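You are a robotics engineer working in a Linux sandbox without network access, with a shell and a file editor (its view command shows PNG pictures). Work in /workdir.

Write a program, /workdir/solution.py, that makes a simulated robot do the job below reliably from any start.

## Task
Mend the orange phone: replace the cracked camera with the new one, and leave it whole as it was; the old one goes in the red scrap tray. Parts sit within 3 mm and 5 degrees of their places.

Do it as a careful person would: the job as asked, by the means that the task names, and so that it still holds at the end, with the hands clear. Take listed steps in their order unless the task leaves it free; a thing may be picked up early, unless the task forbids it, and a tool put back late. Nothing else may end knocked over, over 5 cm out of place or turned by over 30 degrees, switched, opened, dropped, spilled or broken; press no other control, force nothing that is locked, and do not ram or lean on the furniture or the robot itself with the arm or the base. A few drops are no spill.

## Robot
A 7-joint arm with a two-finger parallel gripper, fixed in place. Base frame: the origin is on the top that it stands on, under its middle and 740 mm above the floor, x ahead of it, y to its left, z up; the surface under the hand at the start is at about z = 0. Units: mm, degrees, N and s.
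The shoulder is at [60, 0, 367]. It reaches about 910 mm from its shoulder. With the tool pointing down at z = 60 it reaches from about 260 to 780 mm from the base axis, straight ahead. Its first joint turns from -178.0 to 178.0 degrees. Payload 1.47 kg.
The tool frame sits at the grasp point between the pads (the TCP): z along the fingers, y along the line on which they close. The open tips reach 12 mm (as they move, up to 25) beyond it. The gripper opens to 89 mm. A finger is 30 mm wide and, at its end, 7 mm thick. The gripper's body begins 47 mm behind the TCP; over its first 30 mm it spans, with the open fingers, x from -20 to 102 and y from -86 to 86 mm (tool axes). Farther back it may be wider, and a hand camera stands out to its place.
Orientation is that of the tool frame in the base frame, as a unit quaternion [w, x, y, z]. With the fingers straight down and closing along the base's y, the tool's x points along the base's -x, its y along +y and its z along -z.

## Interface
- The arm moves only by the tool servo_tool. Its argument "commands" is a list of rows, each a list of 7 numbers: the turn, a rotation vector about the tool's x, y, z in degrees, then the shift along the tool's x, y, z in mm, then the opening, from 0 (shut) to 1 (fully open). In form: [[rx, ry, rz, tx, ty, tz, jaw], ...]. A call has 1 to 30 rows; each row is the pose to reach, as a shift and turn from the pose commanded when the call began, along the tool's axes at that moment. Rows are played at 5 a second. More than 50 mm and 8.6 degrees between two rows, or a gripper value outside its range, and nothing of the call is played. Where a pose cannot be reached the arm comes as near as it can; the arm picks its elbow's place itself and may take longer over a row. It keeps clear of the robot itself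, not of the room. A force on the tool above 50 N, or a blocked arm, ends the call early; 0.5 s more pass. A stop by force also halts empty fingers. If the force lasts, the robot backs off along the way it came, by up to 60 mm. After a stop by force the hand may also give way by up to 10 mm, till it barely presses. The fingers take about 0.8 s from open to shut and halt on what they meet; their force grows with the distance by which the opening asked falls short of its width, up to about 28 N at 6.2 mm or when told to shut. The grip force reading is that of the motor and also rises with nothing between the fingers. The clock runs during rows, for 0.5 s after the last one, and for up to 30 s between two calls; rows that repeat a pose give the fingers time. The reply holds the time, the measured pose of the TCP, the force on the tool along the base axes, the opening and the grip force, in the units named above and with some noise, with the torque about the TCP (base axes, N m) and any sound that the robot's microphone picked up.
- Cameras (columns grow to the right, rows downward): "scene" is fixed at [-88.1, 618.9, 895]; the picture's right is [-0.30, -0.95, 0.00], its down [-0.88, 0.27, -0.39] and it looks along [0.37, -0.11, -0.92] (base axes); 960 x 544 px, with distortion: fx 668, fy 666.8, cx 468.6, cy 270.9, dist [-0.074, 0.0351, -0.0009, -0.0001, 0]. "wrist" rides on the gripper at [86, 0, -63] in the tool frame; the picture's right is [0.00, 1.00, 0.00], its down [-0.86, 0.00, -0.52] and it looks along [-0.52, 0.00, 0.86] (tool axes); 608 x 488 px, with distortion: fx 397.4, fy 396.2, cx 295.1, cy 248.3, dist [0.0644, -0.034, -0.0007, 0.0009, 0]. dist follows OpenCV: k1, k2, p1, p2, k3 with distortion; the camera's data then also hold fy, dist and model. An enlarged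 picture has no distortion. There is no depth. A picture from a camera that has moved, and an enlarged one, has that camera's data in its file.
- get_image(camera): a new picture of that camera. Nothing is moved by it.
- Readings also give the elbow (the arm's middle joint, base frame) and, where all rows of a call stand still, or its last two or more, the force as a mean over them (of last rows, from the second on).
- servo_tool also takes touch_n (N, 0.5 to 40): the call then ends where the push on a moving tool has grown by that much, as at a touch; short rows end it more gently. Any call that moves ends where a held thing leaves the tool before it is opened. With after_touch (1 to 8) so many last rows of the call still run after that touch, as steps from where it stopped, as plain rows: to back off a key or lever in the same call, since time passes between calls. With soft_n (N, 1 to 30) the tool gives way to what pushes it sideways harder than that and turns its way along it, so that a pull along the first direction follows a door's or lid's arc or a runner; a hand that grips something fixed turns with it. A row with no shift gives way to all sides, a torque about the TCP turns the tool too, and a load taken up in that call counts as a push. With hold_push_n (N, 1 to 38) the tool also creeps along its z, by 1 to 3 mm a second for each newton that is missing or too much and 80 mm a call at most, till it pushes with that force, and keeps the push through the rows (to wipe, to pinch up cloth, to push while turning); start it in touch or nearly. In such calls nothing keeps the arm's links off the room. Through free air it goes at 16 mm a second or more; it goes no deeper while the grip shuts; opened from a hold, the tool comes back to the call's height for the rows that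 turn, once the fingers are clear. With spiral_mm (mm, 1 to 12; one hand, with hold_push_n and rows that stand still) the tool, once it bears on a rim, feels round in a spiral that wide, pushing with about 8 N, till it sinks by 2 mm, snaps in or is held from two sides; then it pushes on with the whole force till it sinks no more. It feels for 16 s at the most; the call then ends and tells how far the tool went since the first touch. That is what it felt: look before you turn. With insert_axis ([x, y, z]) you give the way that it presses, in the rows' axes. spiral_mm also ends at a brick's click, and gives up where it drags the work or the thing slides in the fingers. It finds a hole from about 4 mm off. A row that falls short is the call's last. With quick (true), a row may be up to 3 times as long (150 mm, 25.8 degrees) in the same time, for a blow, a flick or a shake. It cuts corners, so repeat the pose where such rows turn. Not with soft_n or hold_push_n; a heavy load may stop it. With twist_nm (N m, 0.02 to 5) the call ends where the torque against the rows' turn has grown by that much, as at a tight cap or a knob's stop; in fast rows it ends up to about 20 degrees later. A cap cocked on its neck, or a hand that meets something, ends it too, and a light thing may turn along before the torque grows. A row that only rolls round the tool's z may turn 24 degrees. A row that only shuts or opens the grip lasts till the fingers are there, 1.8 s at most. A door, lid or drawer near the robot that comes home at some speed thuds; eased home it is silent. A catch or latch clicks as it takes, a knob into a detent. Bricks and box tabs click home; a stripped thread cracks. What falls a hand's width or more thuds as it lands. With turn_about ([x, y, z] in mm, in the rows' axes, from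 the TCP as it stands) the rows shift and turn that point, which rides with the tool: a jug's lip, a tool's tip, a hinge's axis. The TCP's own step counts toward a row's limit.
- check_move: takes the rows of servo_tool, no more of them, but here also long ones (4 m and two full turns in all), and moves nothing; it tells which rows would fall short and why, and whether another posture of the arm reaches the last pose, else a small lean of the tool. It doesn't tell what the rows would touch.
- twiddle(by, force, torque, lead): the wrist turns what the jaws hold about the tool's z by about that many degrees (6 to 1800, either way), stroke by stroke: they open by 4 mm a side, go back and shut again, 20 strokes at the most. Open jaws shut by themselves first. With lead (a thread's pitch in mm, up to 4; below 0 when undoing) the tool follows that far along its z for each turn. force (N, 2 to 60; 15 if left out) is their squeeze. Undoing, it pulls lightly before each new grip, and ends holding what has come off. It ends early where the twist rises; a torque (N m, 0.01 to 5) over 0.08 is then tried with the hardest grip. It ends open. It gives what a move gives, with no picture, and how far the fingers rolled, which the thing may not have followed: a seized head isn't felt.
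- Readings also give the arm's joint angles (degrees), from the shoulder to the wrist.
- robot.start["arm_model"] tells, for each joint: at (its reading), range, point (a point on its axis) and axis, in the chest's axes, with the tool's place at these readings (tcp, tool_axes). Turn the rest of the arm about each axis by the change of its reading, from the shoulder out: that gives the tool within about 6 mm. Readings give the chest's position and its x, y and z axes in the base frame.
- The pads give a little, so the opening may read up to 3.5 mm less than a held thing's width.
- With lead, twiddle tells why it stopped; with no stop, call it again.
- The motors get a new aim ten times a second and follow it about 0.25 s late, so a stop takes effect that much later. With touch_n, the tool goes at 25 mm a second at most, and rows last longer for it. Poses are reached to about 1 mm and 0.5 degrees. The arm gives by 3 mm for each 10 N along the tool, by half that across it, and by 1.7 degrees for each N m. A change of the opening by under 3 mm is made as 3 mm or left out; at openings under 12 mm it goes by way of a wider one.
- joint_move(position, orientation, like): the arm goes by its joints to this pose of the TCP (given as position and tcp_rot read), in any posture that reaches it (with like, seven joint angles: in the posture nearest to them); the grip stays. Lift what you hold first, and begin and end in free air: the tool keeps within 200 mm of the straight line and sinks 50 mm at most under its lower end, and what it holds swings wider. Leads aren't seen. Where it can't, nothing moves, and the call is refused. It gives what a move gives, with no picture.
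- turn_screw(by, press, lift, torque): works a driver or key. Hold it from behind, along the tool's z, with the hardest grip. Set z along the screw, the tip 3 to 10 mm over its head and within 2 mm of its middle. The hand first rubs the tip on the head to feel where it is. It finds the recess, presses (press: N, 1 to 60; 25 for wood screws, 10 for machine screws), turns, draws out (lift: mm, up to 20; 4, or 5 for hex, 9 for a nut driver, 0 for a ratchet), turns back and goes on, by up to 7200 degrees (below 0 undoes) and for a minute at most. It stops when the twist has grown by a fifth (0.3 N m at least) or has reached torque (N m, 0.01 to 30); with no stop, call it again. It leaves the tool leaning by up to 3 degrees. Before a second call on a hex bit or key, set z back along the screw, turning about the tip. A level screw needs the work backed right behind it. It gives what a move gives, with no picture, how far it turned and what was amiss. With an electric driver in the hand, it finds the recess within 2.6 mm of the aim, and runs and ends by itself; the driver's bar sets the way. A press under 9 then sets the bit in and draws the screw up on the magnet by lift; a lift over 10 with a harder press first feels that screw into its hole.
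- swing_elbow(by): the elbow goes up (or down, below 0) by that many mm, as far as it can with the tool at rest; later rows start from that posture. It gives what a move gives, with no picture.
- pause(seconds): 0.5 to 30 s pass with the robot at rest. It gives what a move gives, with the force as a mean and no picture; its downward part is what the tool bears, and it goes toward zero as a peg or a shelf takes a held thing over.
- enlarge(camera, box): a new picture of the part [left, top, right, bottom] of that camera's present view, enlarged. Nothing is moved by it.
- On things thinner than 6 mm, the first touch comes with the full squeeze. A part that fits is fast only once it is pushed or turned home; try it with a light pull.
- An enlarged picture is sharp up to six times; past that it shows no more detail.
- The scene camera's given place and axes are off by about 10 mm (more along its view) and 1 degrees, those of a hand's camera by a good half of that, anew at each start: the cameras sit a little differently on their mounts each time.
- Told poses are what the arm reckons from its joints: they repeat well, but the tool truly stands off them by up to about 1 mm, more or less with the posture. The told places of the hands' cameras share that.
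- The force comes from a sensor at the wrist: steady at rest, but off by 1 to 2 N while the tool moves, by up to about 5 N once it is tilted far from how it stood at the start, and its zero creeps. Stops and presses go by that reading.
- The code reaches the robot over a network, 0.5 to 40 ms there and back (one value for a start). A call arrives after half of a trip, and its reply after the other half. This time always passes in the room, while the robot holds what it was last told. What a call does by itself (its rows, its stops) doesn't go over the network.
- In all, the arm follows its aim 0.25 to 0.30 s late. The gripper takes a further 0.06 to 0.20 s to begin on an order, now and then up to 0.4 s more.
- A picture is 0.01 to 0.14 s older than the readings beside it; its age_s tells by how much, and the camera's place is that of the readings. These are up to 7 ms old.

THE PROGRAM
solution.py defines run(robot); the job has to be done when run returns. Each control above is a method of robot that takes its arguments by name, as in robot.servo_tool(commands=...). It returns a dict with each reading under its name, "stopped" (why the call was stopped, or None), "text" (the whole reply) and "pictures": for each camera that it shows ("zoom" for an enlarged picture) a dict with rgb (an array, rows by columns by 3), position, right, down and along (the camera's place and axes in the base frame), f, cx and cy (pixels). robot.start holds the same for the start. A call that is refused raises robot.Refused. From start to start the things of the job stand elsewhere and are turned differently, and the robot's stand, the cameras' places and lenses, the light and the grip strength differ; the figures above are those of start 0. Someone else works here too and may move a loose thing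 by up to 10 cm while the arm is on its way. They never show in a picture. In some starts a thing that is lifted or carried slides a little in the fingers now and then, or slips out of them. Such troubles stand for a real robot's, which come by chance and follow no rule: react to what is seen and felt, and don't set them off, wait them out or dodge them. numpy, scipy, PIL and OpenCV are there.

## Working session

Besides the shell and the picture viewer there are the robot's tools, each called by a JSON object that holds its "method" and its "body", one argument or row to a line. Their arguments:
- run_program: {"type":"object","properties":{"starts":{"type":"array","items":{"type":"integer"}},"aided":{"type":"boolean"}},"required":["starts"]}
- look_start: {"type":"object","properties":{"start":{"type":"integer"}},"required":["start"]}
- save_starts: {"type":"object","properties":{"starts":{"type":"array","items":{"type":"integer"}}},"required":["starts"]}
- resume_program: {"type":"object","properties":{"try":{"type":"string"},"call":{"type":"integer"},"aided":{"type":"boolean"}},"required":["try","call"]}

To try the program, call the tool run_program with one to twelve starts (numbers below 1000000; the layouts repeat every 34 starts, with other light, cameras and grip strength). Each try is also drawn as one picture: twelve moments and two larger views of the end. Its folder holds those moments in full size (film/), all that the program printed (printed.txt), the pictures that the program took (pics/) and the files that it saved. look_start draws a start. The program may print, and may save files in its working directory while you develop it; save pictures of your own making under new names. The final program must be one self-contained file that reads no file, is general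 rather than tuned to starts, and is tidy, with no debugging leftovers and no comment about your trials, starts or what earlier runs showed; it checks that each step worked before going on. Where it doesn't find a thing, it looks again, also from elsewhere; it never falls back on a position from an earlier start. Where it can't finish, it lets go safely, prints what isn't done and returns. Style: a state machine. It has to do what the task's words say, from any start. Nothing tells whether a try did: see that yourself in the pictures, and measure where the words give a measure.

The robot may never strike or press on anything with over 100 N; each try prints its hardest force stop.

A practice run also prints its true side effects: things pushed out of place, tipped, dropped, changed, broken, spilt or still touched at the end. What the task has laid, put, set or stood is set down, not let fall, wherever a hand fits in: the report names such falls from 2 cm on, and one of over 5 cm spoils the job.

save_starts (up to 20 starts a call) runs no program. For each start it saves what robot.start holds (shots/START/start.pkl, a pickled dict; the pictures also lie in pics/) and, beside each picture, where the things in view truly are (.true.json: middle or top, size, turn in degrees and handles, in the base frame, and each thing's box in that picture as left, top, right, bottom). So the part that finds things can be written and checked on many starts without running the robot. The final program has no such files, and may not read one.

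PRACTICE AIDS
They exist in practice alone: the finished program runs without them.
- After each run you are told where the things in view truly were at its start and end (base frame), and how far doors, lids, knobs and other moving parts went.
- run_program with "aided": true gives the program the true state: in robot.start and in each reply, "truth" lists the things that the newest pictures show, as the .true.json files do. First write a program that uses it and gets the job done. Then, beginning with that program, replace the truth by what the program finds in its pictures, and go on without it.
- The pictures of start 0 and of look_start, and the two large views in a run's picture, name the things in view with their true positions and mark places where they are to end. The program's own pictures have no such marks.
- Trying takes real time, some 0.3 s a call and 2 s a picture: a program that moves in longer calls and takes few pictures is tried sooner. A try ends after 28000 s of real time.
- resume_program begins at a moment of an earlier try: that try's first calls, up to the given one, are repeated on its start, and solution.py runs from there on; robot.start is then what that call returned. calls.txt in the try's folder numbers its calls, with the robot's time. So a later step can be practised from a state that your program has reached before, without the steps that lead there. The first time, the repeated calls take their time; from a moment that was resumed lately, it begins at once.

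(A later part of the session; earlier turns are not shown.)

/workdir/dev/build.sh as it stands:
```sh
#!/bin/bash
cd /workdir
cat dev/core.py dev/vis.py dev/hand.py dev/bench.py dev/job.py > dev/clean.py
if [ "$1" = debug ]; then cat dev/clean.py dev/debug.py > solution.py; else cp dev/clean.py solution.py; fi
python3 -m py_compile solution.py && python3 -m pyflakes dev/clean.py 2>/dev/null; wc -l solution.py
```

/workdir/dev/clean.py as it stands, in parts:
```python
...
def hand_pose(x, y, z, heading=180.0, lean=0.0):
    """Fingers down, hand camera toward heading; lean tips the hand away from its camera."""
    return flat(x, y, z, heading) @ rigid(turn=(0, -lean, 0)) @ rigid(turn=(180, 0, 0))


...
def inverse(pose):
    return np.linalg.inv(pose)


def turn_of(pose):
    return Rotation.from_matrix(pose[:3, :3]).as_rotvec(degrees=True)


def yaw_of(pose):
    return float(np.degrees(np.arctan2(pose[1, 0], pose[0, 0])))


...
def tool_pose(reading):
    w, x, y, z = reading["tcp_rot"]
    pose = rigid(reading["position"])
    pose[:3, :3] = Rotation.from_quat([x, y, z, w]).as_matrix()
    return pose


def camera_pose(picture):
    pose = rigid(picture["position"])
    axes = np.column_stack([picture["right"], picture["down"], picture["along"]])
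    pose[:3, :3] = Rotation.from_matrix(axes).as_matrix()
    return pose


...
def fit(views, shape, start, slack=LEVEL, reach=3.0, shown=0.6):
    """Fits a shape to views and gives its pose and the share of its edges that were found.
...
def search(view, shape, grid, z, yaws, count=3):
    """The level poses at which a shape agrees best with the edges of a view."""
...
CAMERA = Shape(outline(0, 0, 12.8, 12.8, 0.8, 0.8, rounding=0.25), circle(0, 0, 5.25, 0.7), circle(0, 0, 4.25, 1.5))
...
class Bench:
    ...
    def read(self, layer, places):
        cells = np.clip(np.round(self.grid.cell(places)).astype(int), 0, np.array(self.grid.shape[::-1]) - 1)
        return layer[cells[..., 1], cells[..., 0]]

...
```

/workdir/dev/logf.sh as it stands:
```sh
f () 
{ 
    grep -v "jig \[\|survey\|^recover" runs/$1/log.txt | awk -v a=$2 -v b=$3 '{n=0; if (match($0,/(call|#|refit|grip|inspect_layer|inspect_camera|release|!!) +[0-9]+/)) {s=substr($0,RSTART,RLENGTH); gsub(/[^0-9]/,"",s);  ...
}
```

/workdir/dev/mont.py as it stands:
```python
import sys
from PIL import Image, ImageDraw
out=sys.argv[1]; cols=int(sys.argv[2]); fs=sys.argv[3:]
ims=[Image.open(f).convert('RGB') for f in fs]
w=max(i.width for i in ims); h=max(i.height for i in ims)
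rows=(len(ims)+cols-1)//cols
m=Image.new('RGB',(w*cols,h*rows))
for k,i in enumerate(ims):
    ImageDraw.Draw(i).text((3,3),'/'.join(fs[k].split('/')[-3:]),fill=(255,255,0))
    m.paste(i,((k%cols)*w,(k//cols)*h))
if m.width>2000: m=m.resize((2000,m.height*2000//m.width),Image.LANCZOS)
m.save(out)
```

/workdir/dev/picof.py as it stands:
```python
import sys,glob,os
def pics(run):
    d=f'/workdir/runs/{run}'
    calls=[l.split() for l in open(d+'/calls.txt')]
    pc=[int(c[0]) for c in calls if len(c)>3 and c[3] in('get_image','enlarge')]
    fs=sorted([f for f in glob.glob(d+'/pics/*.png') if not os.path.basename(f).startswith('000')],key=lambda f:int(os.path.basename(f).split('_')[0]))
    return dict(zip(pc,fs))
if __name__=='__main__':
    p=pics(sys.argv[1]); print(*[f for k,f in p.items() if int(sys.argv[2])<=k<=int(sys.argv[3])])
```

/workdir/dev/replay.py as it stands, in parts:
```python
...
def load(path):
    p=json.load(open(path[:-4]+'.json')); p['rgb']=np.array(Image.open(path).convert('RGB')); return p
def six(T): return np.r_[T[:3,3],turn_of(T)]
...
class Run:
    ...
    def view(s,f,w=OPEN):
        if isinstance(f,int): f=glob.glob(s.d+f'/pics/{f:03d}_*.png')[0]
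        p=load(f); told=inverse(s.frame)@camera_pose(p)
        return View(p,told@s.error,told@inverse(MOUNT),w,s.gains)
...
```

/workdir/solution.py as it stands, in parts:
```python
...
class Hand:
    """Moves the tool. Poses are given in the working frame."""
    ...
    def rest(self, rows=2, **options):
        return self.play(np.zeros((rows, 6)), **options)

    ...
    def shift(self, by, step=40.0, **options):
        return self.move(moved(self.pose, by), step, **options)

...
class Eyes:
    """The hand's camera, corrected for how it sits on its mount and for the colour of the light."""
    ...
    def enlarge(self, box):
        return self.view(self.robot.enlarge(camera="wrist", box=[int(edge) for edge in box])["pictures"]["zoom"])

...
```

```bash
cd /workdir; cat dev/vis.py
```

```text
# ---------------------------------------------------------------- edge models

def outline(x, y, length, width, radius, spacing, top=0.0, bottom=None, rounding=0.0, hole=False):
    """Points round a rounded rectangle: place, normal into the air, top, bottom, rounding."""
    half = np.array([length, width]) / 2 - radius
    rows = []
    for side in range(4):
        normal, along = direction(90 * side), direction(90 * side + 90)
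        out, span = abs(half @ normal), abs(half @ along)
        count = int(round(2 * span / spacing))
        rows += [(normal * (out + radius) + along * span * ((2 * k + 1) / count - 1), normal) for k in range(count)]
        count = int(round(np.pi / 2 * radius / spacing))
        for k in range(count):
            bend = direction(90 * (side + (k + 0.5) / count))
            rows.append((normal * out + along * span + bend * radius, bend))
    return np.array([[x + place[0], y + place[1], *(-normal if hole else normal),
                      top, top if bottom is None else bottom, rounding] for place, normal in rows])


def circle(x, y, radius, spacing, **options):
    return outline(x, y, 2 * radius, 2 * radius, radius, spacing, **options)


class Shape:
    """The edges of a thing, about the middle of its top face; border tests the colours inside and outside them."""

    def __init__(self, *curves, border=None):
        table = np.vstack(curves)
        self.border = border
        self.places, self.normals = table[:, :2], table[:, 2:4]
        self.top, self.bottom, self.rounding = table[:, 4:].T
        self.radius = np.linalg.norm(self.places, axis=1).max()

    def edges(self, eye):
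        """Where the edges show from an eye: a wall that faces it ends at its foot."""
        ahead = np.sum((eye[:2] - self.places) * self.normals, axis=1)
        slant = np.arctan2(np.maximum(-ahead, 0), eye[2] - self.top)
        inset = self.rounding * (1 - np.cos(slant))
        z = np.where(ahead > 0, self.bottom, self.top - self.rounding * (1 - np.sin(slant)))
        return np.column_stack([self.places - self.normals * inset[:, None], z])


class Match:
    """Edges found in a view near those of a shape, each as a plane through the camera."""

    def __init__(self, view, shape, pose, reach):
        self.view = view
        eye = apply(inverse(pose), view.pose[:3, 3])
        points = shape.edges(eye)
        normals = np.column_stack([shape.normals, np.zeros(len(points))])
        tangents = np.cross([0, 0, 1], normals)
        self.pixel = np.linalg.norm(eye) / view.focal[0]
        reach = max(reach, 2 * self.pixel)
        step = max(self.pixel / 2, reach / 14)
        count = int(np.ceil(reach / step)) + 8
        offsets = np.arange(-count, count + 1) * step
        profile = points[:, None] + normals[:, None] * offsets[:, None]
        colours = np.mean([view.sample(view.project(apply(pose, profile + tangents[:, None] * k * 2 * step)))
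                           for k in (-1, 0, 1)], axis=0)
        slope = gaussian_filter1d(colours, 1.5, axis=1, order=1)
        strength = 3.8 * np.linalg.norm(slope, axis=2)
        before, middle, after = strength[:, :-2], strength[:, 1:-1], strength[:, 2:]
        peaks = (middle >= before) & (middle > after) & (np.abs(offsets[1:-1]) <= reach)
        if shape.border is not None and self.pixel < 0.5:
            peaks[:, 6:-6] &= shape.border(colours[:, :-14], colours[:, 14:])
        merit = peaks * middle / (middle + 25) * np.exp(-(offsets[1:-1] / reach) ** 2)
        best = (np.arange(len(points)), merit.argmax(axis=1))
        bend = np.minimum(before[best] - 2 * middle[best] + after[best], -1e-6)
        found = offsets[1:-1][best[1]] + step * np.clip(0.5 * (before[best] - after[best]) / bend, -1, 1)
        seen = view.sees(apply(pose, points))
        keep = seen & peaks[best] & (middle[best] > 13)
        planes = np.cross(points + normals * found[:, None] - eye, tangents)
        planes /= np.linalg.norm(planes, axis=1, keepdims=True)
        self.points = points[keep]
        self.planes = planes[keep] @ (inverse(view.pose) @ pose)[:3, :3].T
        self.weights = np.minimum(middle[best][keep] / 40, 1)
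        self.seen, self.total = seen.sum(), len(points)

    def misfit(self, pose, camera=None):
        local = apply(inverse(self.view.pose if camera is None else camera) @ pose, self.points)
        return np.sum(local * self.planes, axis=1)

    def agreeing(self, pose):
        return np.sum(np.abs(self.misfit(pose)) < 0.25 + 0.7 * self.pixel)


def soften(residuals, scale):
    """Residuals whose squares sum to a loss that forgives outliers."""
    return np.sign(residuals) * np.sqrt(np.log1p((residuals / scale) ** 2))


LEVEL = (9, 9, 0.01, 0.01, 0.01, 9)


def fit(views, shape, start, slack=LEVEL, reach=3.0, shown=0.6):
    """Fits a shape to views and gives its pose and the share of its edges that were found.

    slack is the doubt in shift and turn, shown the share of the shape that has to be in sight.
    """
    change = np.zeros(6)
    slack = np.asarray(slack, float)
    for share in (1, 0.7, 0.45, 0.3, 0.2):
        span = max(reach * share, 0.7)
        matches = [Match(view, shape, start @ rigid(change[:3], change[3:]), span) for view in views]

        def residuals(trial):
            pose = start @ rigid(trial[:3], trial[3:])
            return np.concatenate([trial / slack] + [
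                0.6 * match.weights * soften(match.misfit(pose), span / 4) for match in matches])

        change = least_squares(residuals, change, x_scale=np.minimum(slack, 1), max_nfev=12).x
    pose = start @ rigid(change[:3], change[3:])
    seen = sum(max(match.seen, shown * match.total) for match in matches)
    return pose, sum(match.agreeing(pose) for match in matches) / seen


def search(view, shape, grid, z, yaws, count=3):
    """The level poses at which a shape agrees best with the edges of a view."""
    image, valid = view.plan(grid, z)
    image = cv2.GaussianBlur(image, (0, 0), 0.8)
    gx, gy = cv2.Sobel(image, cv2.CV_32F, 1, 0) / 8, cv2.Sobel(image, cv2.CV_32F, 0, 1) / 8
    grain = np.dstack([(gx * gx - gy * gy).sum(-1), 2 * (gx * gy).sum(-1)])
    grain *= (valid / ((gx * gx + gy * gy).sum(-1) + 30))[..., None]
    half = int(shape.radius / grid.step) + 2
    grain = cv2.copyMakeBorder(cv2.GaussianBlur(grain, (0, 0), 0.8), *[half] * 4, cv2.BORDER_CONSTANT)
    upper = shape.top > -3
    angles = np.arctan2(shape.normals[upper, 1], shape.normals[upper, 0])
    found = []
    for yaw in yaws:
        cells = np.round(shape.places[upper] @ flat(0, 0, 0, yaw)[:2, :2].T / grid.step).astype(int) + half
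        doubled = 2 * (angles + np.radians(yaw))
        template = np.zeros((2 * half + 1, 2 * half + 1, 2), np.float32)
        np.add.at(template, (cells[:, 1], cells[:, 0]), np.column_stack([np.cos(doubled), np.sin(doubled)]))
        _, score, _, cell = cv2.minMaxLoc(cv2.matchTemplate(grain, template, cv2.TM_CCORR))
        found.append((score, flat(*grid.place(cell), z, yaw)))
    poses = []
    for _, pose in sorted(found, key=lambda entry: -entry[0]):
        if all(np.linalg.norm(pose[:2, 3] - other[:2, 3]) > 6 or abs(wrap(yaw_of(pose) - yaw_of(other))) > 12
               for other in poses):
            poses.append(pose)
    return poses[:count]


SCREWS = Shape(*[circle(72 * i, 42 * j, 4.05, 0.8) for i in (-1, 1) for j in (-1, 1)])
SCREW_HEIGHT, CASE_HEIGHT = 12.0, 36.0
CASE = Shape(outline(0, 0, 124.6, 61.6, 9, 3, bottom=-11.5, rounding=2.5),
             outline(47.6, 0, 17, 45.4, 4, 2, bottom=-1.4, hole=True),
             border=lambda inside, outside: (inside[..., 0] > 1.3 * inside[..., 2] + 6) & ~is_orange(outside))
SHELL = Shape(outline(0, 0, 121, 58, 7, 3, bottom=-10.3, rounding=1.5),
              outline(48, 0, 14.8, 43.6, 2.8, 2), circle(21.6, 0, 4.9, 1.5))
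SHIELD = Shape(outline(0, 0, 37.7, 53.8, 1.5, 3, bottom=-0.8), circle(-8.6, -0.5, 4.95, 1),
               outline(-13.1, -13, 5.4, 4.4, 0, 1.2), outline(-4.05, -12.95, 6.9, 6.5, 0, 1.2),
               outline(-5.2, 12.75, 6.2, 6.5, 0, 1.2))
BRACKET_HOLES = ((-14.3, 3.75), (-0.5, 4.6), (14.5, 5.4))
BRACKET = Shape(outline(0, 0, 14, 47.8, 1.2, 1.5, bottom=-0.4),
                *[circle(0, y, radius, 1, bottom=-0.4, hole=True) for y, radius in BRACKET_HOLES])
BRACKET_METAL = np.array([(x, y, 0) for x, y in product(np.linspace(-6, 6, 9), np.linspace(-22, 22, 25))
                          if all(np.hypot(x, y - middle) > radius + 1 for middle, radius in BRACKET_HOLES)])
CAMERA = Shape(outline(0, 0, 12.8, 12.8, 0.8, 0.8, rounding=0.25), circle(0, 0, 5.25, 0.7), circle(0, 0, 4.25, 1.5))
CAMERA_BACK = Shape(outline(0, 0, 12.8, 12.8, 0.8, 0.8, rounding=0.25))
TRAY = Shape(outline(0, 0, 82, 100, 11, 3, bottom=-4), outline(25.5, 0, 13.2, 49, 0, 3, top=-12))


# ---------------------------------------------------------------- finding things

def blobs(mask, grid, least):
    """The patches of a mask that cover at least so many square mm, largest first, as places."""
    count, labels, stats, _ = cv2.connectedComponentsWithStats(mask.astype(np.uint8))
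    order = sorted(range(1, count), key=lambda k: -stats[k, cv2.CC_STAT_AREA])
    return [grid.place(np.argwhere(labels == k)[:, ::-1]) for k in order
            if stats[k, cv2.CC_STAT_AREA] * grid.step ** 2 >= least]


def disc(diameter, grid):
    size = 2 * int(diameter / grid.step / 2) + 1
    return cv2.getStructuringElement(cv2.MORPH_ELLIPSE, (size, size))


def morph(mask, operation, diameter, grid):
    return cv2.morphologyEx(mask.astype(np.uint8), operation, disc(diameter, grid)) > 0


def channels(image):
    return np.moveaxis(image + 4, -1, 0)


def is_orange(image):
    red, green, blue = channels(image)
    return (red > 1.55 * green) & (green > 1.6 * blue)


def is_blue(image):
    red, green, blue = channels(image)
    return (blue > 1.55 * red) & (blue > 1.3 * green)


def is_red(image):
    red, green, blue = channels(image)
    return (red > 1.5 * green) & (green < 1.6 * blue)


def is_green(image):
    red, green, blue = channels(image)
    return (green > 1.5 * red) & (green > 1.3 * blue)


def is_gold(image):
    red, green, blue = channels(image)
    return (green > 0.6 * red) & (green < 1.04 * red) & (green > 1.4 * blue) & (green - blue > 14)


def share_of(test, view, pose, places):
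    """The share of these places on a thing whose colour passes a test."""
    points = apply(pose, places)
    seen = view.sees(points)
    return float(test(view.sample(view.project(points)[None])[0][seen]).mean()) if seen.any() else 0.0


def mottling(view, pose, places):
    """How much the shade differs between these places on a thing, beyond an even fall of the light."""
    places = places[view.sees(apply(pose, places))]
    if len(places) < 10:
        return 1.0
    shade = np.log(view.sample(view.project(apply(pose, places))[None])[0].mean(axis=1) + 10)
    terms = np.column_stack([places[:, :2], np.ones(len(places))])
    return float(np.percentile(np.abs(shade - terms @ np.linalg.lstsq(terms, shade, rcond=None)[0]), 80))


def patch(length, width, x=0.0, y=0.0, z=0.0):
    return np.array([[x + a * length, y + b * width, z]
                     for a in np.linspace(-0.5, 0.5, 7) for b in np.linspace(-0.5, 0.5, 7)])


def spot_phone(view, grid):
    """The pose of the phone in its jig, from a view of the whole bench; None if it does not show."""
    image, valid = view.plan(grid, CASE_HEIGHT)
    orange = morph(is_orange(cv2.GaussianBlur(image, (0, 0), 1)) & valid, cv2.MORPH_OPEN, 10, grid)
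    jig = np.vstack([patch(120, 6, y=side * 42, z=SCREW_HEIGHT - CASE_HEIGHT) for side in (-1, 1)])
    best, best_share = None, 0.5
    for places in blobs(orange, grid, 3000):
        centre, sides, angle = cv2.minAreaRect(places.astype(np.float32))
        if not (48 < min(sides) < 80 and 90 < max(sides) < 150):
            continue
        angle += 90 * (sides[0] < sides[1])
        yaws = angle + np.add.outer([0, 180], [-4, -2, 0, 2, 4]).ravel()
        for guess in search(view, CASE, Grid.around(centre, 90, 1.0), CASE_HEIGHT, yaws):
            pose, share = fit([view], CASE, guess, (9, 9, 9, 0.01, 0.01, 9), 4)
            window = share_of(is_orange, view, pose, patch(8, 30, x=47.6))
            if share > best_share and window < 0.5 and share_of(is_blue, view, pose, jig) > 0.3:
                best, best_share = moved(pose, view.slide_to(pose[:3, 3], CASE_HEIGHT) - pose[:3, 3]), share
    return best


def calibrate(views):
    """From views of the jig's screws: how the hand's camera sits off its told pose, and where the jig is."""
    def unpack(values):
        return rigid(values[:3], values[3:6]), flat(values[6], values[7], SCREW_HEIGHT, values[8])

    def misfits(values):
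        error, jig = unpack(values)
        return np.concatenate([match.misfit(jig, match.view.pose @ error) for match in matches])

    guesses = []
    for view in views:
        case = search(view, CASE, Grid.around((0, 0), 95, 1.0), CASE_HEIGHT, (-2, 0, 2), 1)[0]
        for reach in (7, 3):
            case, _ = fit([view], CASE, case, (9, 9, 9, 0.5, 0.5, 3), reach)
        guesses.append(case @ rigid((0, 0, SCREW_HEIGHT - CASE_HEIGHT)))
    doubt = np.array([10, 10, 10, 1, 1, 1, 20, 20, 5])
    values = np.zeros(9)
    for scales in ((10, 1.5), (1.5, 0.5)):
        matches = [Match(view, SCREWS, fit([view], SCREWS, guess, (2, 2, 2, 0.5, 0.5, 1), 2.5)[0], 0.8)
                   for view, guess in zip(views, guesses)]
        for scale in scales:
            values = least_squares(lambda trial: np.r_[soften(misfits(trial), scale), trial / doubt], values).x
        error, jig = unpack(values)
        guesses = [view.pose @ inverse(view.pose @ error) @ jig for view in views]
    agreeing = np.sum(np.abs(misfits(values)) < 0.6) / (len(views) * len(SCREWS.places))
    return error, moved(jig, (0, 0, -SCREW_HEIGHT)), agreeing


def jig_drift(view):
    """How far the jig's screws show from where they should be; None if too few of them show."""
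    best, best_share = None, 0.44
    for z in SCREW_HEIGHT + np.array([0, -2.5, 2.5]):
        guess = search(view, SCREWS, Grid.around((0, 0), 92, 0.6), z, (0,), 1)[0]
        pose, share = fit([view], SCREWS, guess, (3, 3, 3, 0.01, 0.01, 0.2), 2.0, 1.0)
        if share > best_share and np.linalg.norm(pose[:2, 3]) < 8:
            best, best_share = flat(*pose[:2, 3], pose[2, 3] - SCREW_HEIGHT, yaw_of(pose)), share
    return best
```

```bash
cd /workdir; grep -n "jig" runs/067_start111/log.txt | sed -n 1,14p | cut -c1-150; python3 dev/picof.py 067_start111 180 182;  python3 dev/picof.py 067_start111 229 240; python3 dev/mont.py /tmp/a.png 2 $(python3 dev/picof.py 067_start111 180 182) $(python3 dev/picof.py 067_start111 229 240) $(python3 dev/picof.py 067_start111 286 287)
```

```text
2:measure_jig new camera call 2 t 1.4
4:    jig [ 0.1 -0.2  0.1 -0. ] [  21.   37.    2.  104.   -2.   40. -111.]
7:    jig [-0.  -0.  -0.2 -0. ] [  22.   37.    0.  104.    0.   40. -113.]
10:    jig [-0.1  0.1  0.1  0. ] [  24.   37.   -1.  104.    1.   40. -113.]
12:    jig [-0.1  0.  -0.1 -0. ] [  27.   37.   -5.  104.    4.   40. -115.]
22:    jig [ 0.1  0.1  0.1 -0. ] [  27.   37.   -5.  103.    5.   40. -116.]
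32:    jig [ 0.1 -0.3  0.1  0. ] [  26.   37.   -4.  103.    4.   40. -115.]
42:    jig [-0.1  0.2 -0.1 -0. ] [  30.   37.   -9.  104.    8.   40. -118.]
52:    jig [-0.1 -0.1 -0.3  0. ] [  36.   38.  -15.  103.   14.   41. -122.]
63:    jig [-0.   0.   0.2 -0. ] [  50.   42.  -31.  102.   30.   44. -131.]
67:    jig [ 0.1  0.2 -0.1 -0. ] [  52.   43.  -33.  102.   32.   45. -132.]
76:    jig [ 0.1 -0.2  0.   0.1] [ 58.  55. -43.  97.  48.  49. -51.]
100:    jig [-0.1  0.3  0.1 -0. ] [  27.   37.   -5.  104.    5.   40. -116.]
110:    jig [ 0.1 -0.2 -0.2  0. ] [  44.   40.  -24.  102.   22.   43. -127.]
/workdir/runs/067_start111/pics/213_zoom.png
/workdir/runs/067_start111/pics/270_wrist.png /workdir/runs/067_start111/pics/273_zoom.png
```

View /tmp/a.png

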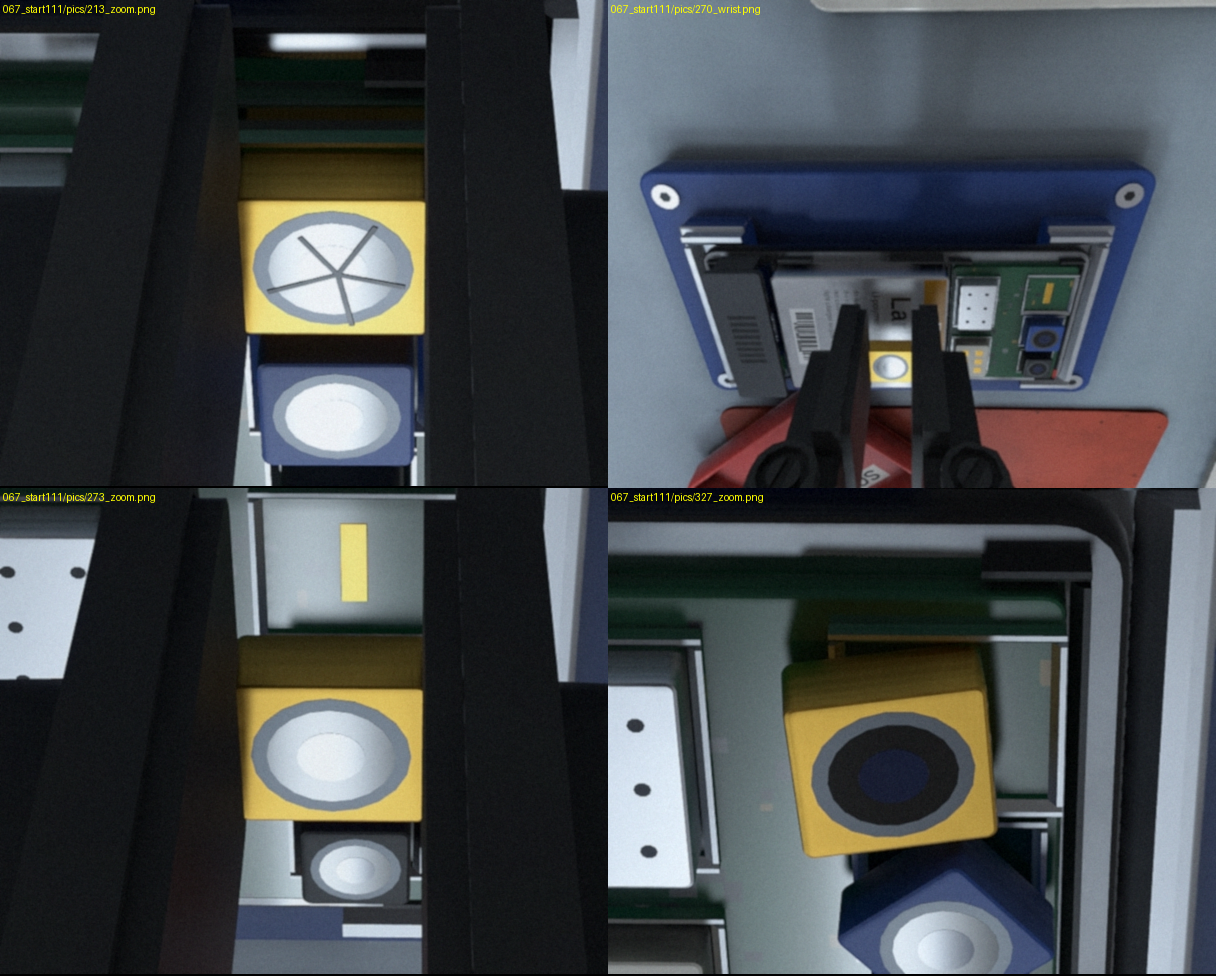

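```bash
cd /workdir; . dev/logf.sh; f 067_start111 340 420 | head -50; python3 dev/mont.py /tmp/a.png 3 $(python3 dev/picof.py 067_start111 330 420 | tr ' ' '\n' | grep zoom | head -9)
```

```text
 refit 340 [ 49.2 14.6 32.2 0. -0. -23.1] share 1.00 moved [ 0.5 0.3 -0. 0. 0. -0.2] truth [49.6 13.9 30.2] top 33.0 yaw -23.0 tilt 0
 grip 348 tool [57.6 26. 53. ] head 55 w 13.3 hold [-14.1 -0.3 20.8]
lay_aside new camera call 349 t 452.5
 # 353 {'touch_n': 3} [ 60.6 -95.6 27.4] F [-0.4 0.4 -0.1] w 13.3 stopped in row 8: touch
 release 355 [ 60.4 -109.8 6.4 0. 0. 12. ]
fetch new camera call 366 t 480.5
 inspect_camera 372 [ 60.4 -109.8 6.4] -> [ 60.1 -109.2 6.4 0. 0. -0.9] up truth [ 60.8 -110.4 4.1] top 7.0 yaw -1.0 tilt 0
pick_up new camera call 372 t 485.9
 refit 376 [ 60.3 -109.1 6.2 0. -0. -0.5] share 0.99 moved [ 0.2 0.2 -0.2 0. -0. 0.4] truth [ 60.8 -110.4 4.1] top 7.0 yaw -1.0 tilt 0
 # 381 {'touch_n': 3} [ 60. -102.7 27.4] F [-0.3 0. 0.3] w 19.5 stopped in row 3: touch
 grip 384 tool [ 60. -102.7 28.4] head 89 w 12.7 hold [-6.4 0.3 21.9]
seat new camera call 385 t 502.7
 refit 392 [47.4 15.6 45.4 0.8 -0.1 -0. ] share 1.00 moved [-0.5 0.8 -0.1 0.5 -0. 0. ] truth [48.2 14. 44. ] top 46.0 yaw -0.0 tilt 0
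 # 399 {'touch_n': 2.5} [46.8 22.2 56.1] F [0. 0.1 0.2] w 12.7 stopped in row 3: touch
 # 400 {'hold_push_n': 6, 'spiral_mm': 3} [48.4 20.2 54.2] F [-0.7 -1.8 5.5] w 12.7 stopped in row 3: it sank and bears again, or is held from two sides
 insert 401 home [47. 21.8 52.2] 89.8 at [48.4 20.1 54.3] 90.9 True
 # 402 {'hold_push_n': 8, 'soft_n': 2} [49.3 20.8 53.8] F [-1.1 0.6 7.2] w 12.7 
 # 403 {'hold_push_n': 14, 'soft_n': 2} [48.9 21. 52.8] F [-3. 0.2 12.7] w 12.7 snap 
 release 410 [49.9 14.5 31.2 0. 0. 0.9]
check_seat new camera call 410 t 539.8
 refit 413 [48.5 14.9 30.6 0.4 -0. 0.6] share 0.98 moved [ 0.5 -0.1 -0.1 0.4 -0. 0.6] truth [49.6 13.9 29. ] top 31.0 yaw 1.0 tilt 0
```

View /tmp/a.png

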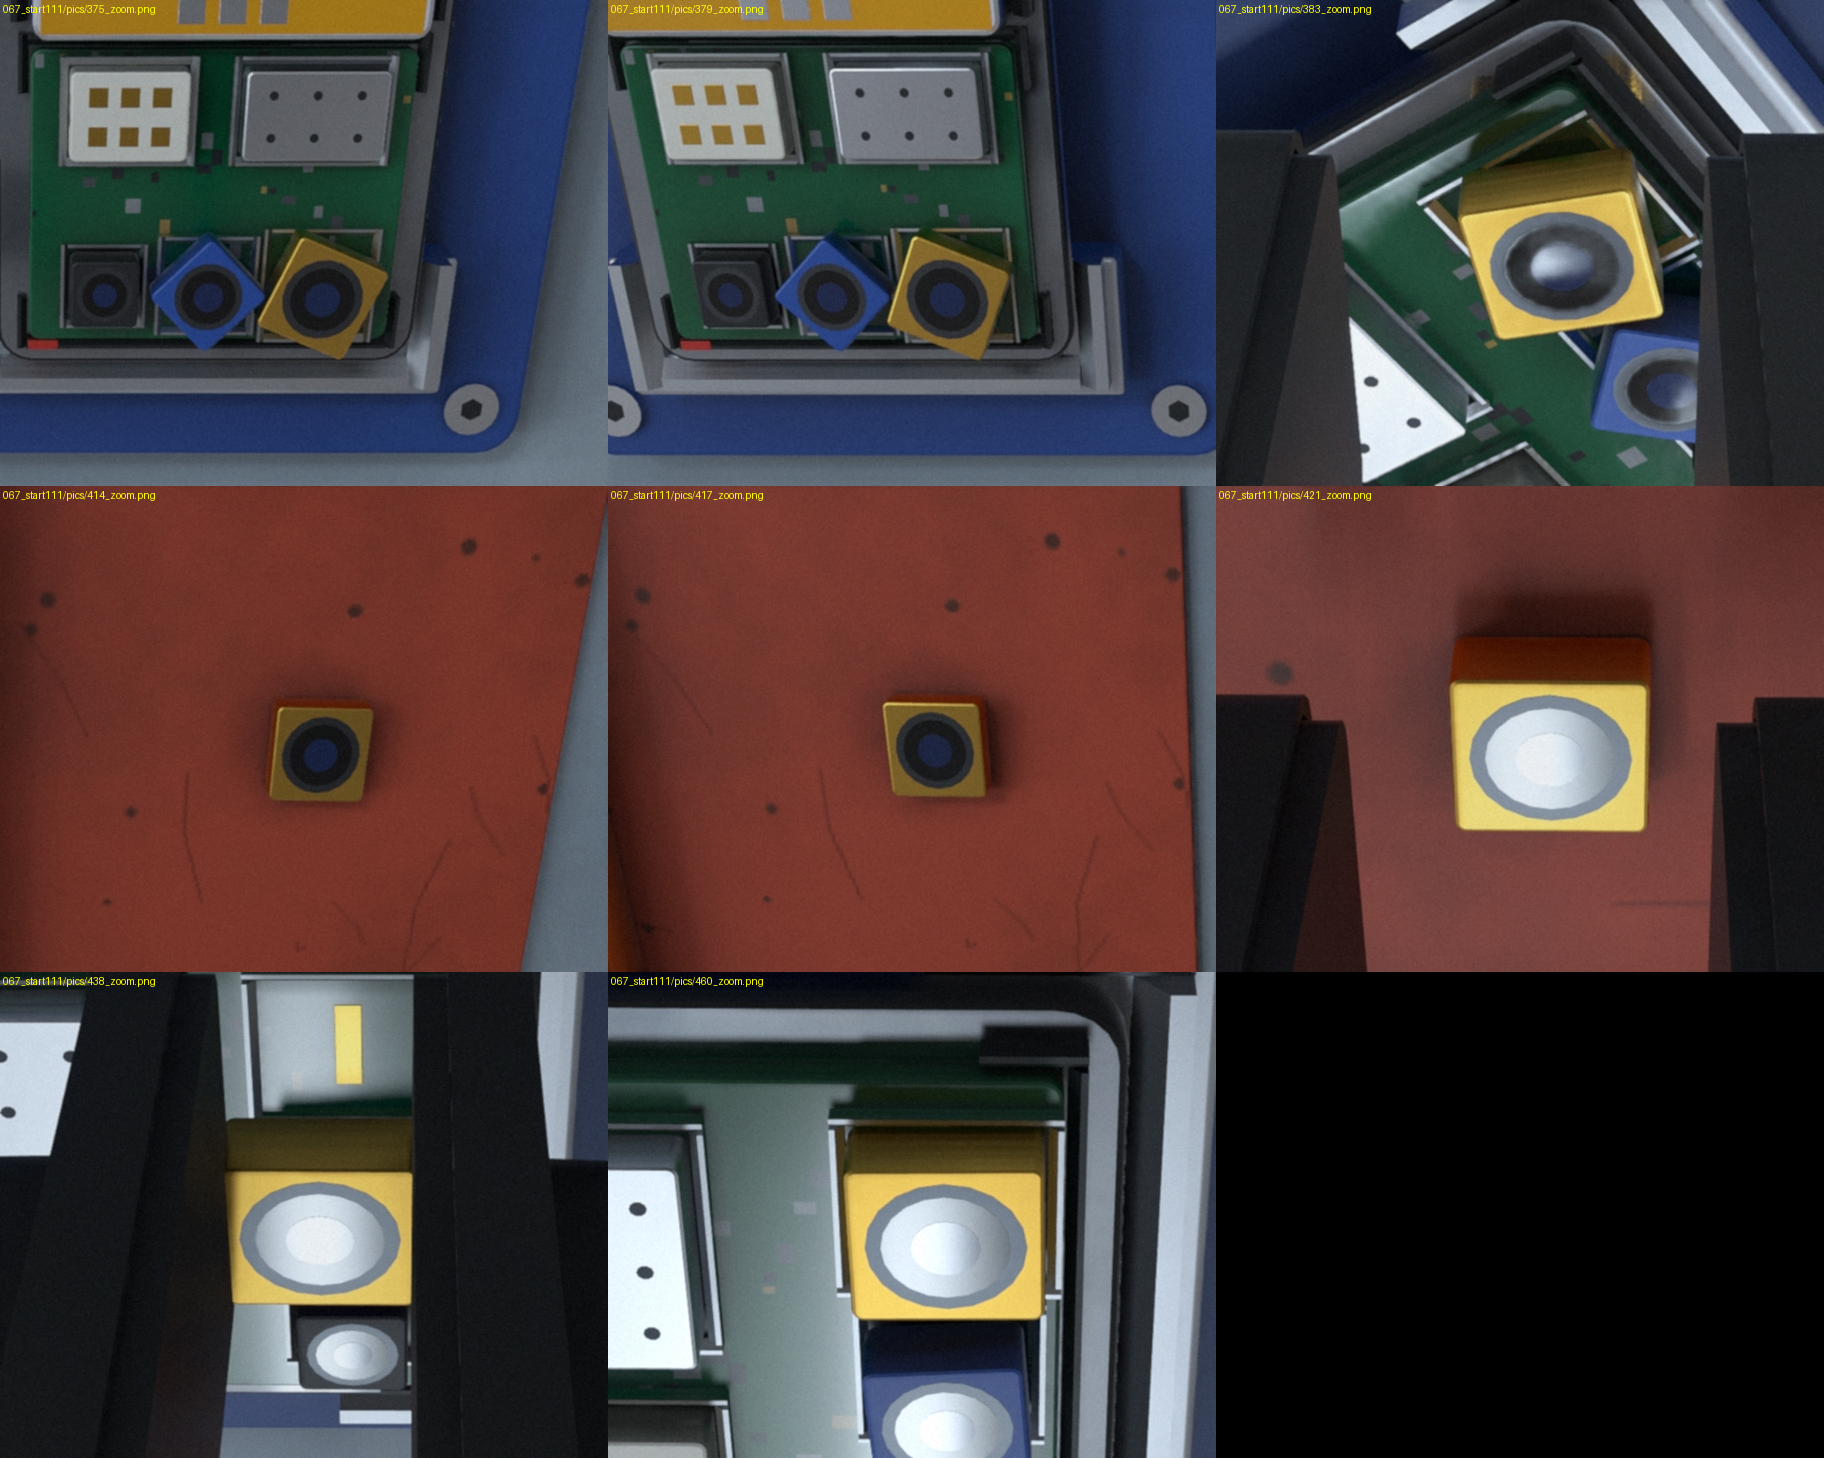

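```bash
cd /workdir; cat > /tmp/r1.py <<'E'
exec(open('/workdir/dev/replay.py').read())
r=Run('067_start111',True)
for n in (213,270,273):
    v=r.view(n,12.7)
    print(n,'tool',v.tool[:3,3],yaw_of(v.tool),turn_of(inverse(hand_pose(0,0,0,90))@v.tool))
    if n!=270:
        g=v.tool@inverse(hand_pose(0,6,22,90))
        p,s=fit([v],CAMERA,g,(1,3,0.3,1,0.01,2),4,0.4)
        print(six(p),s,'hold',(inverse(v.tool)@p)[:3,3])
E
python3 /tmp/r1.py
```

```text
067_start111 error [ 5.1   1.2   2.31  0.24 -0.64 -0.25] jig [-1.05 -0.2   0.    0.    0.   -0.14] share 0.9
213 tool [48.79 20.75 52.88] 89.90902567980062 [-0.32  0.02  0.09]
[48.87 14.51 30.9   0.13 -0.32  0.45] 1.0 hold [-6.24 -0.03 21.97]
270 tool [-0.98  7.87 67.41] 89.64206995814213 [ 0.01 -0.07  0.36]
273 tool [47.61 20.96 67.48] 90.11092669465282 [ 0.   -0.05 -0.11]
[47.61 15.13 45.47  0.38  0.    0.16] 0.9787234042553191 hold [-5.81 -0.01 22.01]
```

```bash
cd /workdir; python3 - <<'E'
import glob,re,numpy as np
for f in sorted(glob.glob('runs/06[127]*/log.txt')):
    L=open(f).read().split('\n')
    part=None; old=None; first=True
    for i,l in enumerate(L):
        m=re.match(r'(\w+) (.*) call (\d+)',l)
        if m: part=m.group(2); st=m.group(1)
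        s=l.strip()
        if s.startswith('refit'):
            g=re.findall(r'\[(.*?)\]',l); sh=re.search(r'share (\S+)',l).group(1)
            last=(np.array(g[0].split(),float),np.array(g[1].split(),float),np.array(g[2].split(),float) if len(g)>2 else None,sh)
            if part=='cracked camera' and st=='pull_off': old=last if old is None else old
            if part=='new camera' and st=='check_seat': print('      seated',last[0][:2], 'truth', last[2])
        if s.startswith('insert') and part=='new camera':
            m=re.search(r'home \[(.*?)\] (\S+) at \[(.*?)\] (\S+) (\w+)',l)
            h=np.array(m.group(1).split(),float);a=np.array(m.group(3).split(),float)
            sp='spiral' in L[i-1] or 'spiral' in L[i-2]
            print(f.split('/')[1],'old',old[0][:2],'refit',last[0][[0,1,3,4,5]],last[3],'moved',last[1][[0,1]],'home',h[:2],'at',a[:2],'SP' if sp else '',end=' ')
E
```

```text
061_start68 old [48.5 14.8] refit [48.2 15.1  0.2 -0.  -0.5] 0.95 moved [ 1.1 -0.2] home [47.9 22.6] at [47.7 21.3] SP       seated [48.5 14.9] truth [47.7 15.  29. ]
061_start69 old [48.2 14.9] refit [47.7 14.9 -0.5 -0.3 -0. ] 1.00 moved [-0.1 -0.6] home [47.7 18.8] at [47.2 18.4]        seated [48.6 14.8] truth [48.6 15.9 28.5]
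061_start70 old [48.6 14.7] refit [47.9 16.1  0.6 -0.1 -0.4] 0.96 moved [0.4 1.3] home [48.1 20.2] at [48.2 20.3]        seated [48.9 14.7] truth [47.4 14.1 29. ]
061_start71 old [48.5 15.2] refit [47.7 16.3  0.7 -0.2 -0. ] 0.97 moved [ 0.2 -0.2] home [48.3 19.6] at [49.  21.9] SP       seated [48.4 14.8] truth [48.3 14.5 29.2]
061_start72 old [48.8 14.9] refit [48.  15.3  0.3 -0.1 -0.3] 0.99 moved [-0.1  0. ] home [47.5 21.8] at [48.5 21.2]        seated [48.7 14.4] truth [48.3 13.7 28.8]
061_start73 old [47.8 14.4] refit [47.4 14.3  0.1  0.4  0.6] 0.98 moved [-0.4 -0.6] home [48.  22.6] at [48.4 22.2]        seated [48.4 15. ] truth [48.3 15.6 29.2]
061_start74 old [48.8 14.9] refit [48.6 14.9  0.8 -0.3  0.2] 0.90 moved [0.3 0.6] home [47.5 19.6] at [48.8 20.9] SP       seated [48.8 14.7] truth [48.4 15.7 29.7]
061_start75 old [48.3 14.9] refit [48.  16.   0.5  0.6 -0.4] 0.98 moved [0.4 0.4] home [48.5 21.4] at [48.4 21.7]        seated [48.5 14.7] truth [48.7 14.9 29.6]
061_start76 old [48.6 14.8] refit [48.1 14.6  0.4  0.2 -0. ] 0.96 moved [ 0.3 -0. ] home [48.6 22.6] at [47.7 21. ] SP       seated [48.6 14.8] truth [47.3 15.  29. ]
061_start81 old [48.  14.4] refit [48.7 14.5  0.2  0.  -0. ] 0.97 moved [ 1.  -1.2] home [48.1 20.3] at [47.9 20.4]        seated [48.4 14.8] truth [46.6 15.4 28.7]
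061_start85 old [48.3 14.7] refit [48.4 15.9  0.3  0.   0.7] 0.97 moved [-0.   0.3] home [47.3 21.5] at [48.6 20.1] SP       seated [48.6 14.5] truth [49.1 13.7 29.1]
061_start87 old [48.6 14.7] refit [49.  13.8 -0.2  0.1 -1. ] 1.00 moved [ 0.6 -0.5] home [48.6 21.6] at [48.2 20.4]        seated [48.6 14.5] truth [48.2 14.6 28.8]
062_start102 old [48.7 14.6] refit [48.  15.1  0.6  0.2 -0.2] 0.95 moved [-0.2  0.6] home [48.3 19.5] at [47.3 18.7] SP       seated [47.4 10.5] truth [47.2 11.1 29.7]
062_start102 old [48.7 14.6] refit [47.5 14.7  0.3  0.1 -0.5] 0.97 moved [-0.5 -0.5] home [48.3 20. ] at [48.6 21.9] SP       seated [48.5 14.5] truth [48.1 15.1 28.7]
062_start103 old [48.8 14.3] refit [48.5 15.   0.3 -0.   0.1] 1.00 moved [0.1 0.4] home [47.7 21.9] at [47.8 21.6]        seated [48.5 14.9] truth [47.7 14.7 29.2]
062_start76 old [48.4 14.9] refit [47.3 13.7  0.1  0.2 -0.6] 0.78 moved [ 0.  -0.7] home [49.6 22.5] at [48.6 21.5]        seated [48.4 14.7] truth [47.4 14.7 29.1]
062_start77 old [48.4 14.5] refit [48.8 14.2  0.5  0.1 -0.2] 0.75 moved [ 1.2 -0.7] home [47.3 20. ] at [47.8 20.4] SP       seated [48.4 14.7] truth [48.4 15.7 29.1]
062_start78 old [49.  14.6] refit [47.5 14.7  0.4  0.1 -0.2] 0.96 moved [-0.6 -0.2] home [47.5 19.6] at [48.8 22.1] SP       seated [48.9 14.3] truth [48.4 14.9 28.9]
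062_start79 old [48.2 14.8] refit [46.6 13.9  0.4  0.   0.2] 0.99 moved [-0.7 -1.6] home [48.1 22.1] at [49.5 23. ] SP       seated [48.5 14.8] truth [50.9 15.3 29.8]
062_start80 old [48.4 14.2] refit [48.7 15.   0.4  0.1 -0.2] 0.99 moved [0.7 0.3] home [48.4 20.4] at [48.2 20.5]        seated [48.6 14.7] truth [48.1 15.2 29. ]
062_start82 old [48.9 15. ] refit [48.5 15.8  0.3 -0.1 -0.2] 1.00 moved [0.3 1. ] home [48.  21.7] at [47.7 21.4]        seated [48.6 15. ] truth [47.5 14.1 28.9]
062_start83 old [48.6 14.9] refit [48.  14.5  0.5 -0.3 -0.8] 0.96 moved [ 0.3 -0. ] home [48.4 19.9] at [48.2 21. ] SP       seated [48.5 14.6] truth [49.7 15.6 29.7]
062_start84 old [48.6 14.7] refit [48.7 15.   0.8 -0.1 -0. ] 0.97 moved [0.5 0.7] home [48.5 21.1] at [48.4 21.4]        seated [48.7 14.7] truth [47.9 14.8 29. ]
062_start87 old [48.6 14.8] refit [49.2 15.   0.2  0.  -0.6] 0.97 moved [0.8 0.1] home [48.6 21.7] at [47.4 20.3] SP       seated [48.4 14.5] truth [48.2 14.9 29.3]
067_start104 old [48.7 14.6] refit [48.  15.   0.3 -0.2 -0.3] 0.97 moved [ 0.3 -0.4] home [48.3 20.2] at [48.6 20.9]        seated [48.3 14.9] truth [48.  15.4 29.1]
067_start105 old [48.5 15. ] refit [48.2 15.4  0.5  0.1 -0. ] 0.99 moved [0.3 0.2] home [48.3 21. ] at [48.2 21.1]        seated [48.5 14.8] truth [47.8 14.3 28.8]
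067_start106 old [48.6 14.4] refit [48.  15.1  0.6 -0.1  0. ] 0.97 moved [-0.8  0.6] home [47.4 20.7] at [48.6 21.6] SP       seated [48.6 15. ] truth [48.6 15.3 29.1]
067_start107 old [48.3 14.7] refit [48.1 14.7  0.5 -0.   0.2] 0.94 moved [-0.4  0.1] home [47.9 19.8] at [49.3 21.9] SP       seated [48.4 14.9] truth [48.2 15.  28.6]
067_start108 old [48.3 14.8] refit [48.5 15.6  0.4 -0.3  0.8] 0.99 moved [-0.8  0.5] home [47.2 20.4] at [48.8 21. ] SP       seated [48.4 14.6] truth [48.6 15.3 28.8]
067_start109 old [48.9 14.9] refit [49.6 15.3  0.2  0.4  0.1] 0.99 moved [2.1 0.4] home [47.9 21.9] at [47.5 21.1] SP       seated [48.5 14.7] truth [47.3 13.8 29.2]
067_start110 old [48.6 14.4] refit [47.6 15.5  0.3 -0.3  0.2] 0.96 moved [-0.5  0.5] home [47.5 20.1] at [49.1 20.9] SP       seated [48.4 14.7] truth [48.9 14.5 28.9]
067_start111 old [48.8 14.8] refit [48.1 15.4  0.5 -0.1 -0.6] 0.74 moved [0.3 0.2] home [46.6 21.6] at [47.1 21.7]        seated [46.8 12.9] truth [46.1 13.3 30.1]
067_start111 old [48.8 14.8] refit [47.4 15.6  0.8 -0.1 -0. ] 1.00 moved [-0.5  0.8] home [47.  21.8] at [48.4 20.1] SP       seated [48.5 14.9] truth [49.6 13.9 29. ]
067_start112 old [48.2 14.8] refit [47.9 15.9  0.6 -0.3  0.3] 0.94 moved [-0.7  0.7] home [47.9 20.1] at [48.2 20.8]        seated [48.5 14.7] truth [48.  15.4 28.4]
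067_start113 old [48.6 14.2] refit [49.1 15.8  0.3 -0.1  0.7] 0.96 moved [0.9 0.9] home [47.9 21.1] at [48.  18.9] SP       seated [48.7 14.6] truth [48.  14.3 29.1]
067_start86 old [48.8 14.5] refit [48.3 15.4  0.5  0.1 -0.4] 0.99 moved [0.4 0. ] home [48.7 20.6] at [48.7 21.1]        seated [48.5 14.6] truth [48.  15.1 28.9]
```

{"method": "save_starts", "body": {
  "starts": [111,114]
}}

```text
shots/111: start.pkl, pics/000_scene.true.json, pics/000_wrist.true.json
shots/114: start.pkl, pics/000_scene.true.json, pics/000_wrist.true.json
```

```bash
cd /workdir; cat > /tmp/r1.py <<'E'
exec(open('/workdir/dev/replay.py').read())
for n in (0,1,2,111,114):
    s=pickle.load(open(f'/workdir/shots/{n}/start.pkl','rb'))
    print(six(inverse(tool_pose(s))@camera_pose(s['pictures']['wrist'])))
E
python3 /tmp/r1.py; sed -n 74,80p runs/067_start111/log.txt; sed -n 228,247p runs/067_start111/calls.txt; cat runs/067_start111/pics/273_zoom.json
```

```text
[ 86.7   -0.3  -61.9  -24.39 -24.41  87.53]
[ 86.3   -1.1  -61.6  -24.33 -24.41  87.62]
[ 86.62   0.32 -61.83 -24.48 -24.47  87.57]
[ 86.1    0.7  -61.9  -24.47 -24.45  87.7 ]
[ 86.6    0.5  -61.7  -24.43 -24.4   87.53]
    grip 229 tool [-156.3   90.3   26.5] head 55 w 12.7 hold [-6.1 -0.1 22. ]
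seat new camera call 230 t 297.5
    jig [ 0.1 -0.2  0.   0.1] [ 58.  55. -43.  97.  48.  49. -51.]
    refit 237 [48.1 15.4 45.7  0.5 -0.1 -0.6] share 0.74 moved [ 0.3  0.2 -0.1  0.5  0.  -0.8] truth [48.2 14.  44.1] top 46.0 yaw -0.1 tilt 0
     # 245 {'touch_n': 2.5} [47.1 21.7 54.2] F [-0.3 -0.1  0.8] w 12.7  stopped in row 3: touch
    insert 245 home [46.6 21.6 52.5] 90.9 at [47.1 21.7 54.2] 90.7 True
     # 246 {'hold_push_n': 8, 'soft_n': 2} [47.3 22.4 54. ] F [-2.3 -0.2  6.9] w 12.7  
228 294.7 s servo_tool
229 295.6 s servo_tool
230 297.5 s servo_tool
231 300.7 s servo_tool
232 303.4 s servo_tool
233 304.1 s servo_tool
234 304.1 s get_image
235 305.8 s servo_tool
236 306.6 s servo_tool
237 306.6 s enlarge
238 308.1 s servo_tool
239 309.0 s servo_tool
240 309.9 s servo_tool
241 310.9 s servo_tool
242 311.8 s servo_tool
243 312.9 s servo_tool
244 314.0 s servo_tool
245 315.2 s servo_tool
246 316.7 s servo_tool
247 318.2 s servo_tool
{"position": [703.7, 256.2, 129.3], "right": [0.7093, -0.705, -0.0005], "down": [-0.6029, -0.6069, 0.518], "along": [-0.3654, -0.3672, -0.8554], "f": 1768.8, "cx": 386.4, "cy": -260.4, "age_s": 0.043}
```

```bash
cd /workdir; dev/build.sh; cat >> solution.py <<'E'

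def run(robot):
    np.set_printoptions(suppress=True, precision=2)
    six=lambda T: np.r_[T[:3,3],turn_of(T)]
    h=Hand(robot); e=Eyes(h)
    print('start', six(e.mount), robot.start['position'], robot.start['tcp_rot'])
    for by in ((0,0,0),(0,0,-20),(20,0,0),(0,-20,-20)):
        h.shift(by); h.rest(1)
        r=robot.get_image(camera='wrist'); c=camera_pose(r['pictures']['wrist'])
        print(six(inverse(tool_pose(r))@c), six(inverse(h.pose)@c)[:3])
        r=robot.enlarge(camera='wrist',box=[100,100,300,260]); c=camera_pose(r['pictures']['zoom'])
        print('  z',six(inverse(tool_pose(r))@c) if 'position' in r else 'none')
E
```

```text
1751 solution.py
```

{"method": "run_program", "body": {
  "starts": [111,1],
  "aided": true
}}

```text
start 111: the program crashed; ended at 1 s after 3 calls; force stops 0; side effects: none; picture: runs/069_start111/film.png
truly, at the start (base frame, mm): opened chassis middle [594.0, 212.0, 23.0], turned -135.0 degrees; rear shell middle [594.0, 212.0, 30.0], turned -135.0 degrees; new camera middle [541.0, 386.0, 2.0], turned -170.0 degrees; bumper case middle [594.0, 212.0, 31.0], turned -135.0 degrees; red scrap tray top [479.0, 163.0, 6.0], turned 178.0 degrees; round cell middle [330.0, -76.0, 35.0], turned -85.0 degrees; scrap tray middle [479.0, 163.0, 10.0], turned 178.0 degrees; contact plate middle [380.0, -139.0, 19.0], turned -133.0 degrees; round cell middle [293.0, -39.0, 35.0], turned -135.0 degrees; repair leaflet middle [795.0, 81.0, 133.0], turned -127.0 degrees
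truly, at the end (base frame, mm): opened chassis middle [594.0, 212.0, 23.0], turned -135.0 degrees; rear shell middle [594.0, 212.0, 30.0], turned -135.0 degrees; new camera middle [541.0, 386.0, 2.0], turned -170.0 degrees; bumper case middle [594.0, 212.0, 31.0], turned -135.0 degrees; red scrap tray top [479.0, 163.0, 6.0], turned 178.0 degrees; round cell middle [330.0, -76.0, 35.0], turned -85.0 degrees; scrap tray middle [479.0, 163.0, 10.0], turned 178.0 degrees; contact plate middle [380.0, -139.0, 19.0], turned -133.0 degrees; round cell middle [293.0, -39.0, 35.0], turned -135.0 degrees; repair leaflet middle [795.0, 81.0, 133.0], turned -127.0 degrees
start [ 86.1    0.7  -61.9  -24.47 -24.45  87.7 ] [517.4, 4.3, 308.5] [0.0, 0.0, 1.0, 0.0]
Traceback (most recent call last):
  File "solution.py", line 1761, in run
    print(six(inverse(tool_pose(r))@c), six(inverse(h.pose)@c)[:3])
                      ~~~~~~~~~^^^
  File "solution.py", line 76, in tool_pose
    w, x, y, z = reading["tcp_rot"]
                 ~~~~~~~^^^^^^^^^^^
KeyError: 'tcp_rot'

start 1: the program crashed; ended at 2 s after 3 calls; force stops 0; side effects: none; picture: runs/069_start1/film.png
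truly, at the start (base frame, mm): opened chassis middle [520.0, -220.0, 23.0], turned -180.0 degrees; rear shell middle [520.0, -220.0, 30.0], turned -180.0 degrees; new camera middle [495.0, -96.0, 2.0], turned 107.0 degrees; bumper case middle [520.0, -220.0, 31.0], turned -180.0 degrees; red scrap tray top [626.0, -317.0, 4.0], turned -126.0 degrees
truly, at the end (base frame, mm): opened chassis middle [520.0, -220.0, 23.0], turned -180.0 degrees; rear shell middle [520.0, -220.0, 30.0], turned -180.0 degrees; new camera middle [495.0, -96.0, 2.0], turned 107.0 degrees; bumper case middle [520.0, -220.0, 31.0], turned -180.0 degrees; red scrap tray top [626.0, -317.0, 4.0], turned -126.0 degrees
start [ 86.3   -1.1  -61.6  -24.33 -24.41  87.62] [454.3, 90.5, 339.6] [0.0, 0.0, 1.0, 0.0]
Traceback (most recent call last):
  File "solution.py", line 1761, in run
    print(six(inverse(tool_pose(r))@c), six(inverse(h.pose)@c)[:3])
                      ~~~~~~~~~^^^
  File "solution.py", line 76, in tool_pose
    w, x, y, z = reading["tcp_rot"]
                 ~~~~~~~^^^^^^^^^^^
KeyError: 'tcp_rot'
```

```bash
cd /workdir; dev/build.sh; cat >> solution.py <<'E'

def run(robot):
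    np.set_printoptions(suppress=True, precision=2)
    six=lambda T: np.r_[T[:3,3],turn_of(T)]
    h=Hand(robot); e=Eyes(h)
    print('start', six(e.mount), robot.start['position'], robot.start['tcp_rot'])
    for by,n in (((0,0,0),1),((0,0,-20),1),((20,0,0),1),((0,-20,-20),5),((0,20,20),5)):
        h.shift(by); h.rest(n)
        r=robot.get_image(camera='wrist'); c=camera_pose(r['pictures']['wrist'])
        print(n,six(inverse(h.pose)@c))
    print([k for k in r], [k for k in h.reading])
E
```

```text
1751 solution.py
```

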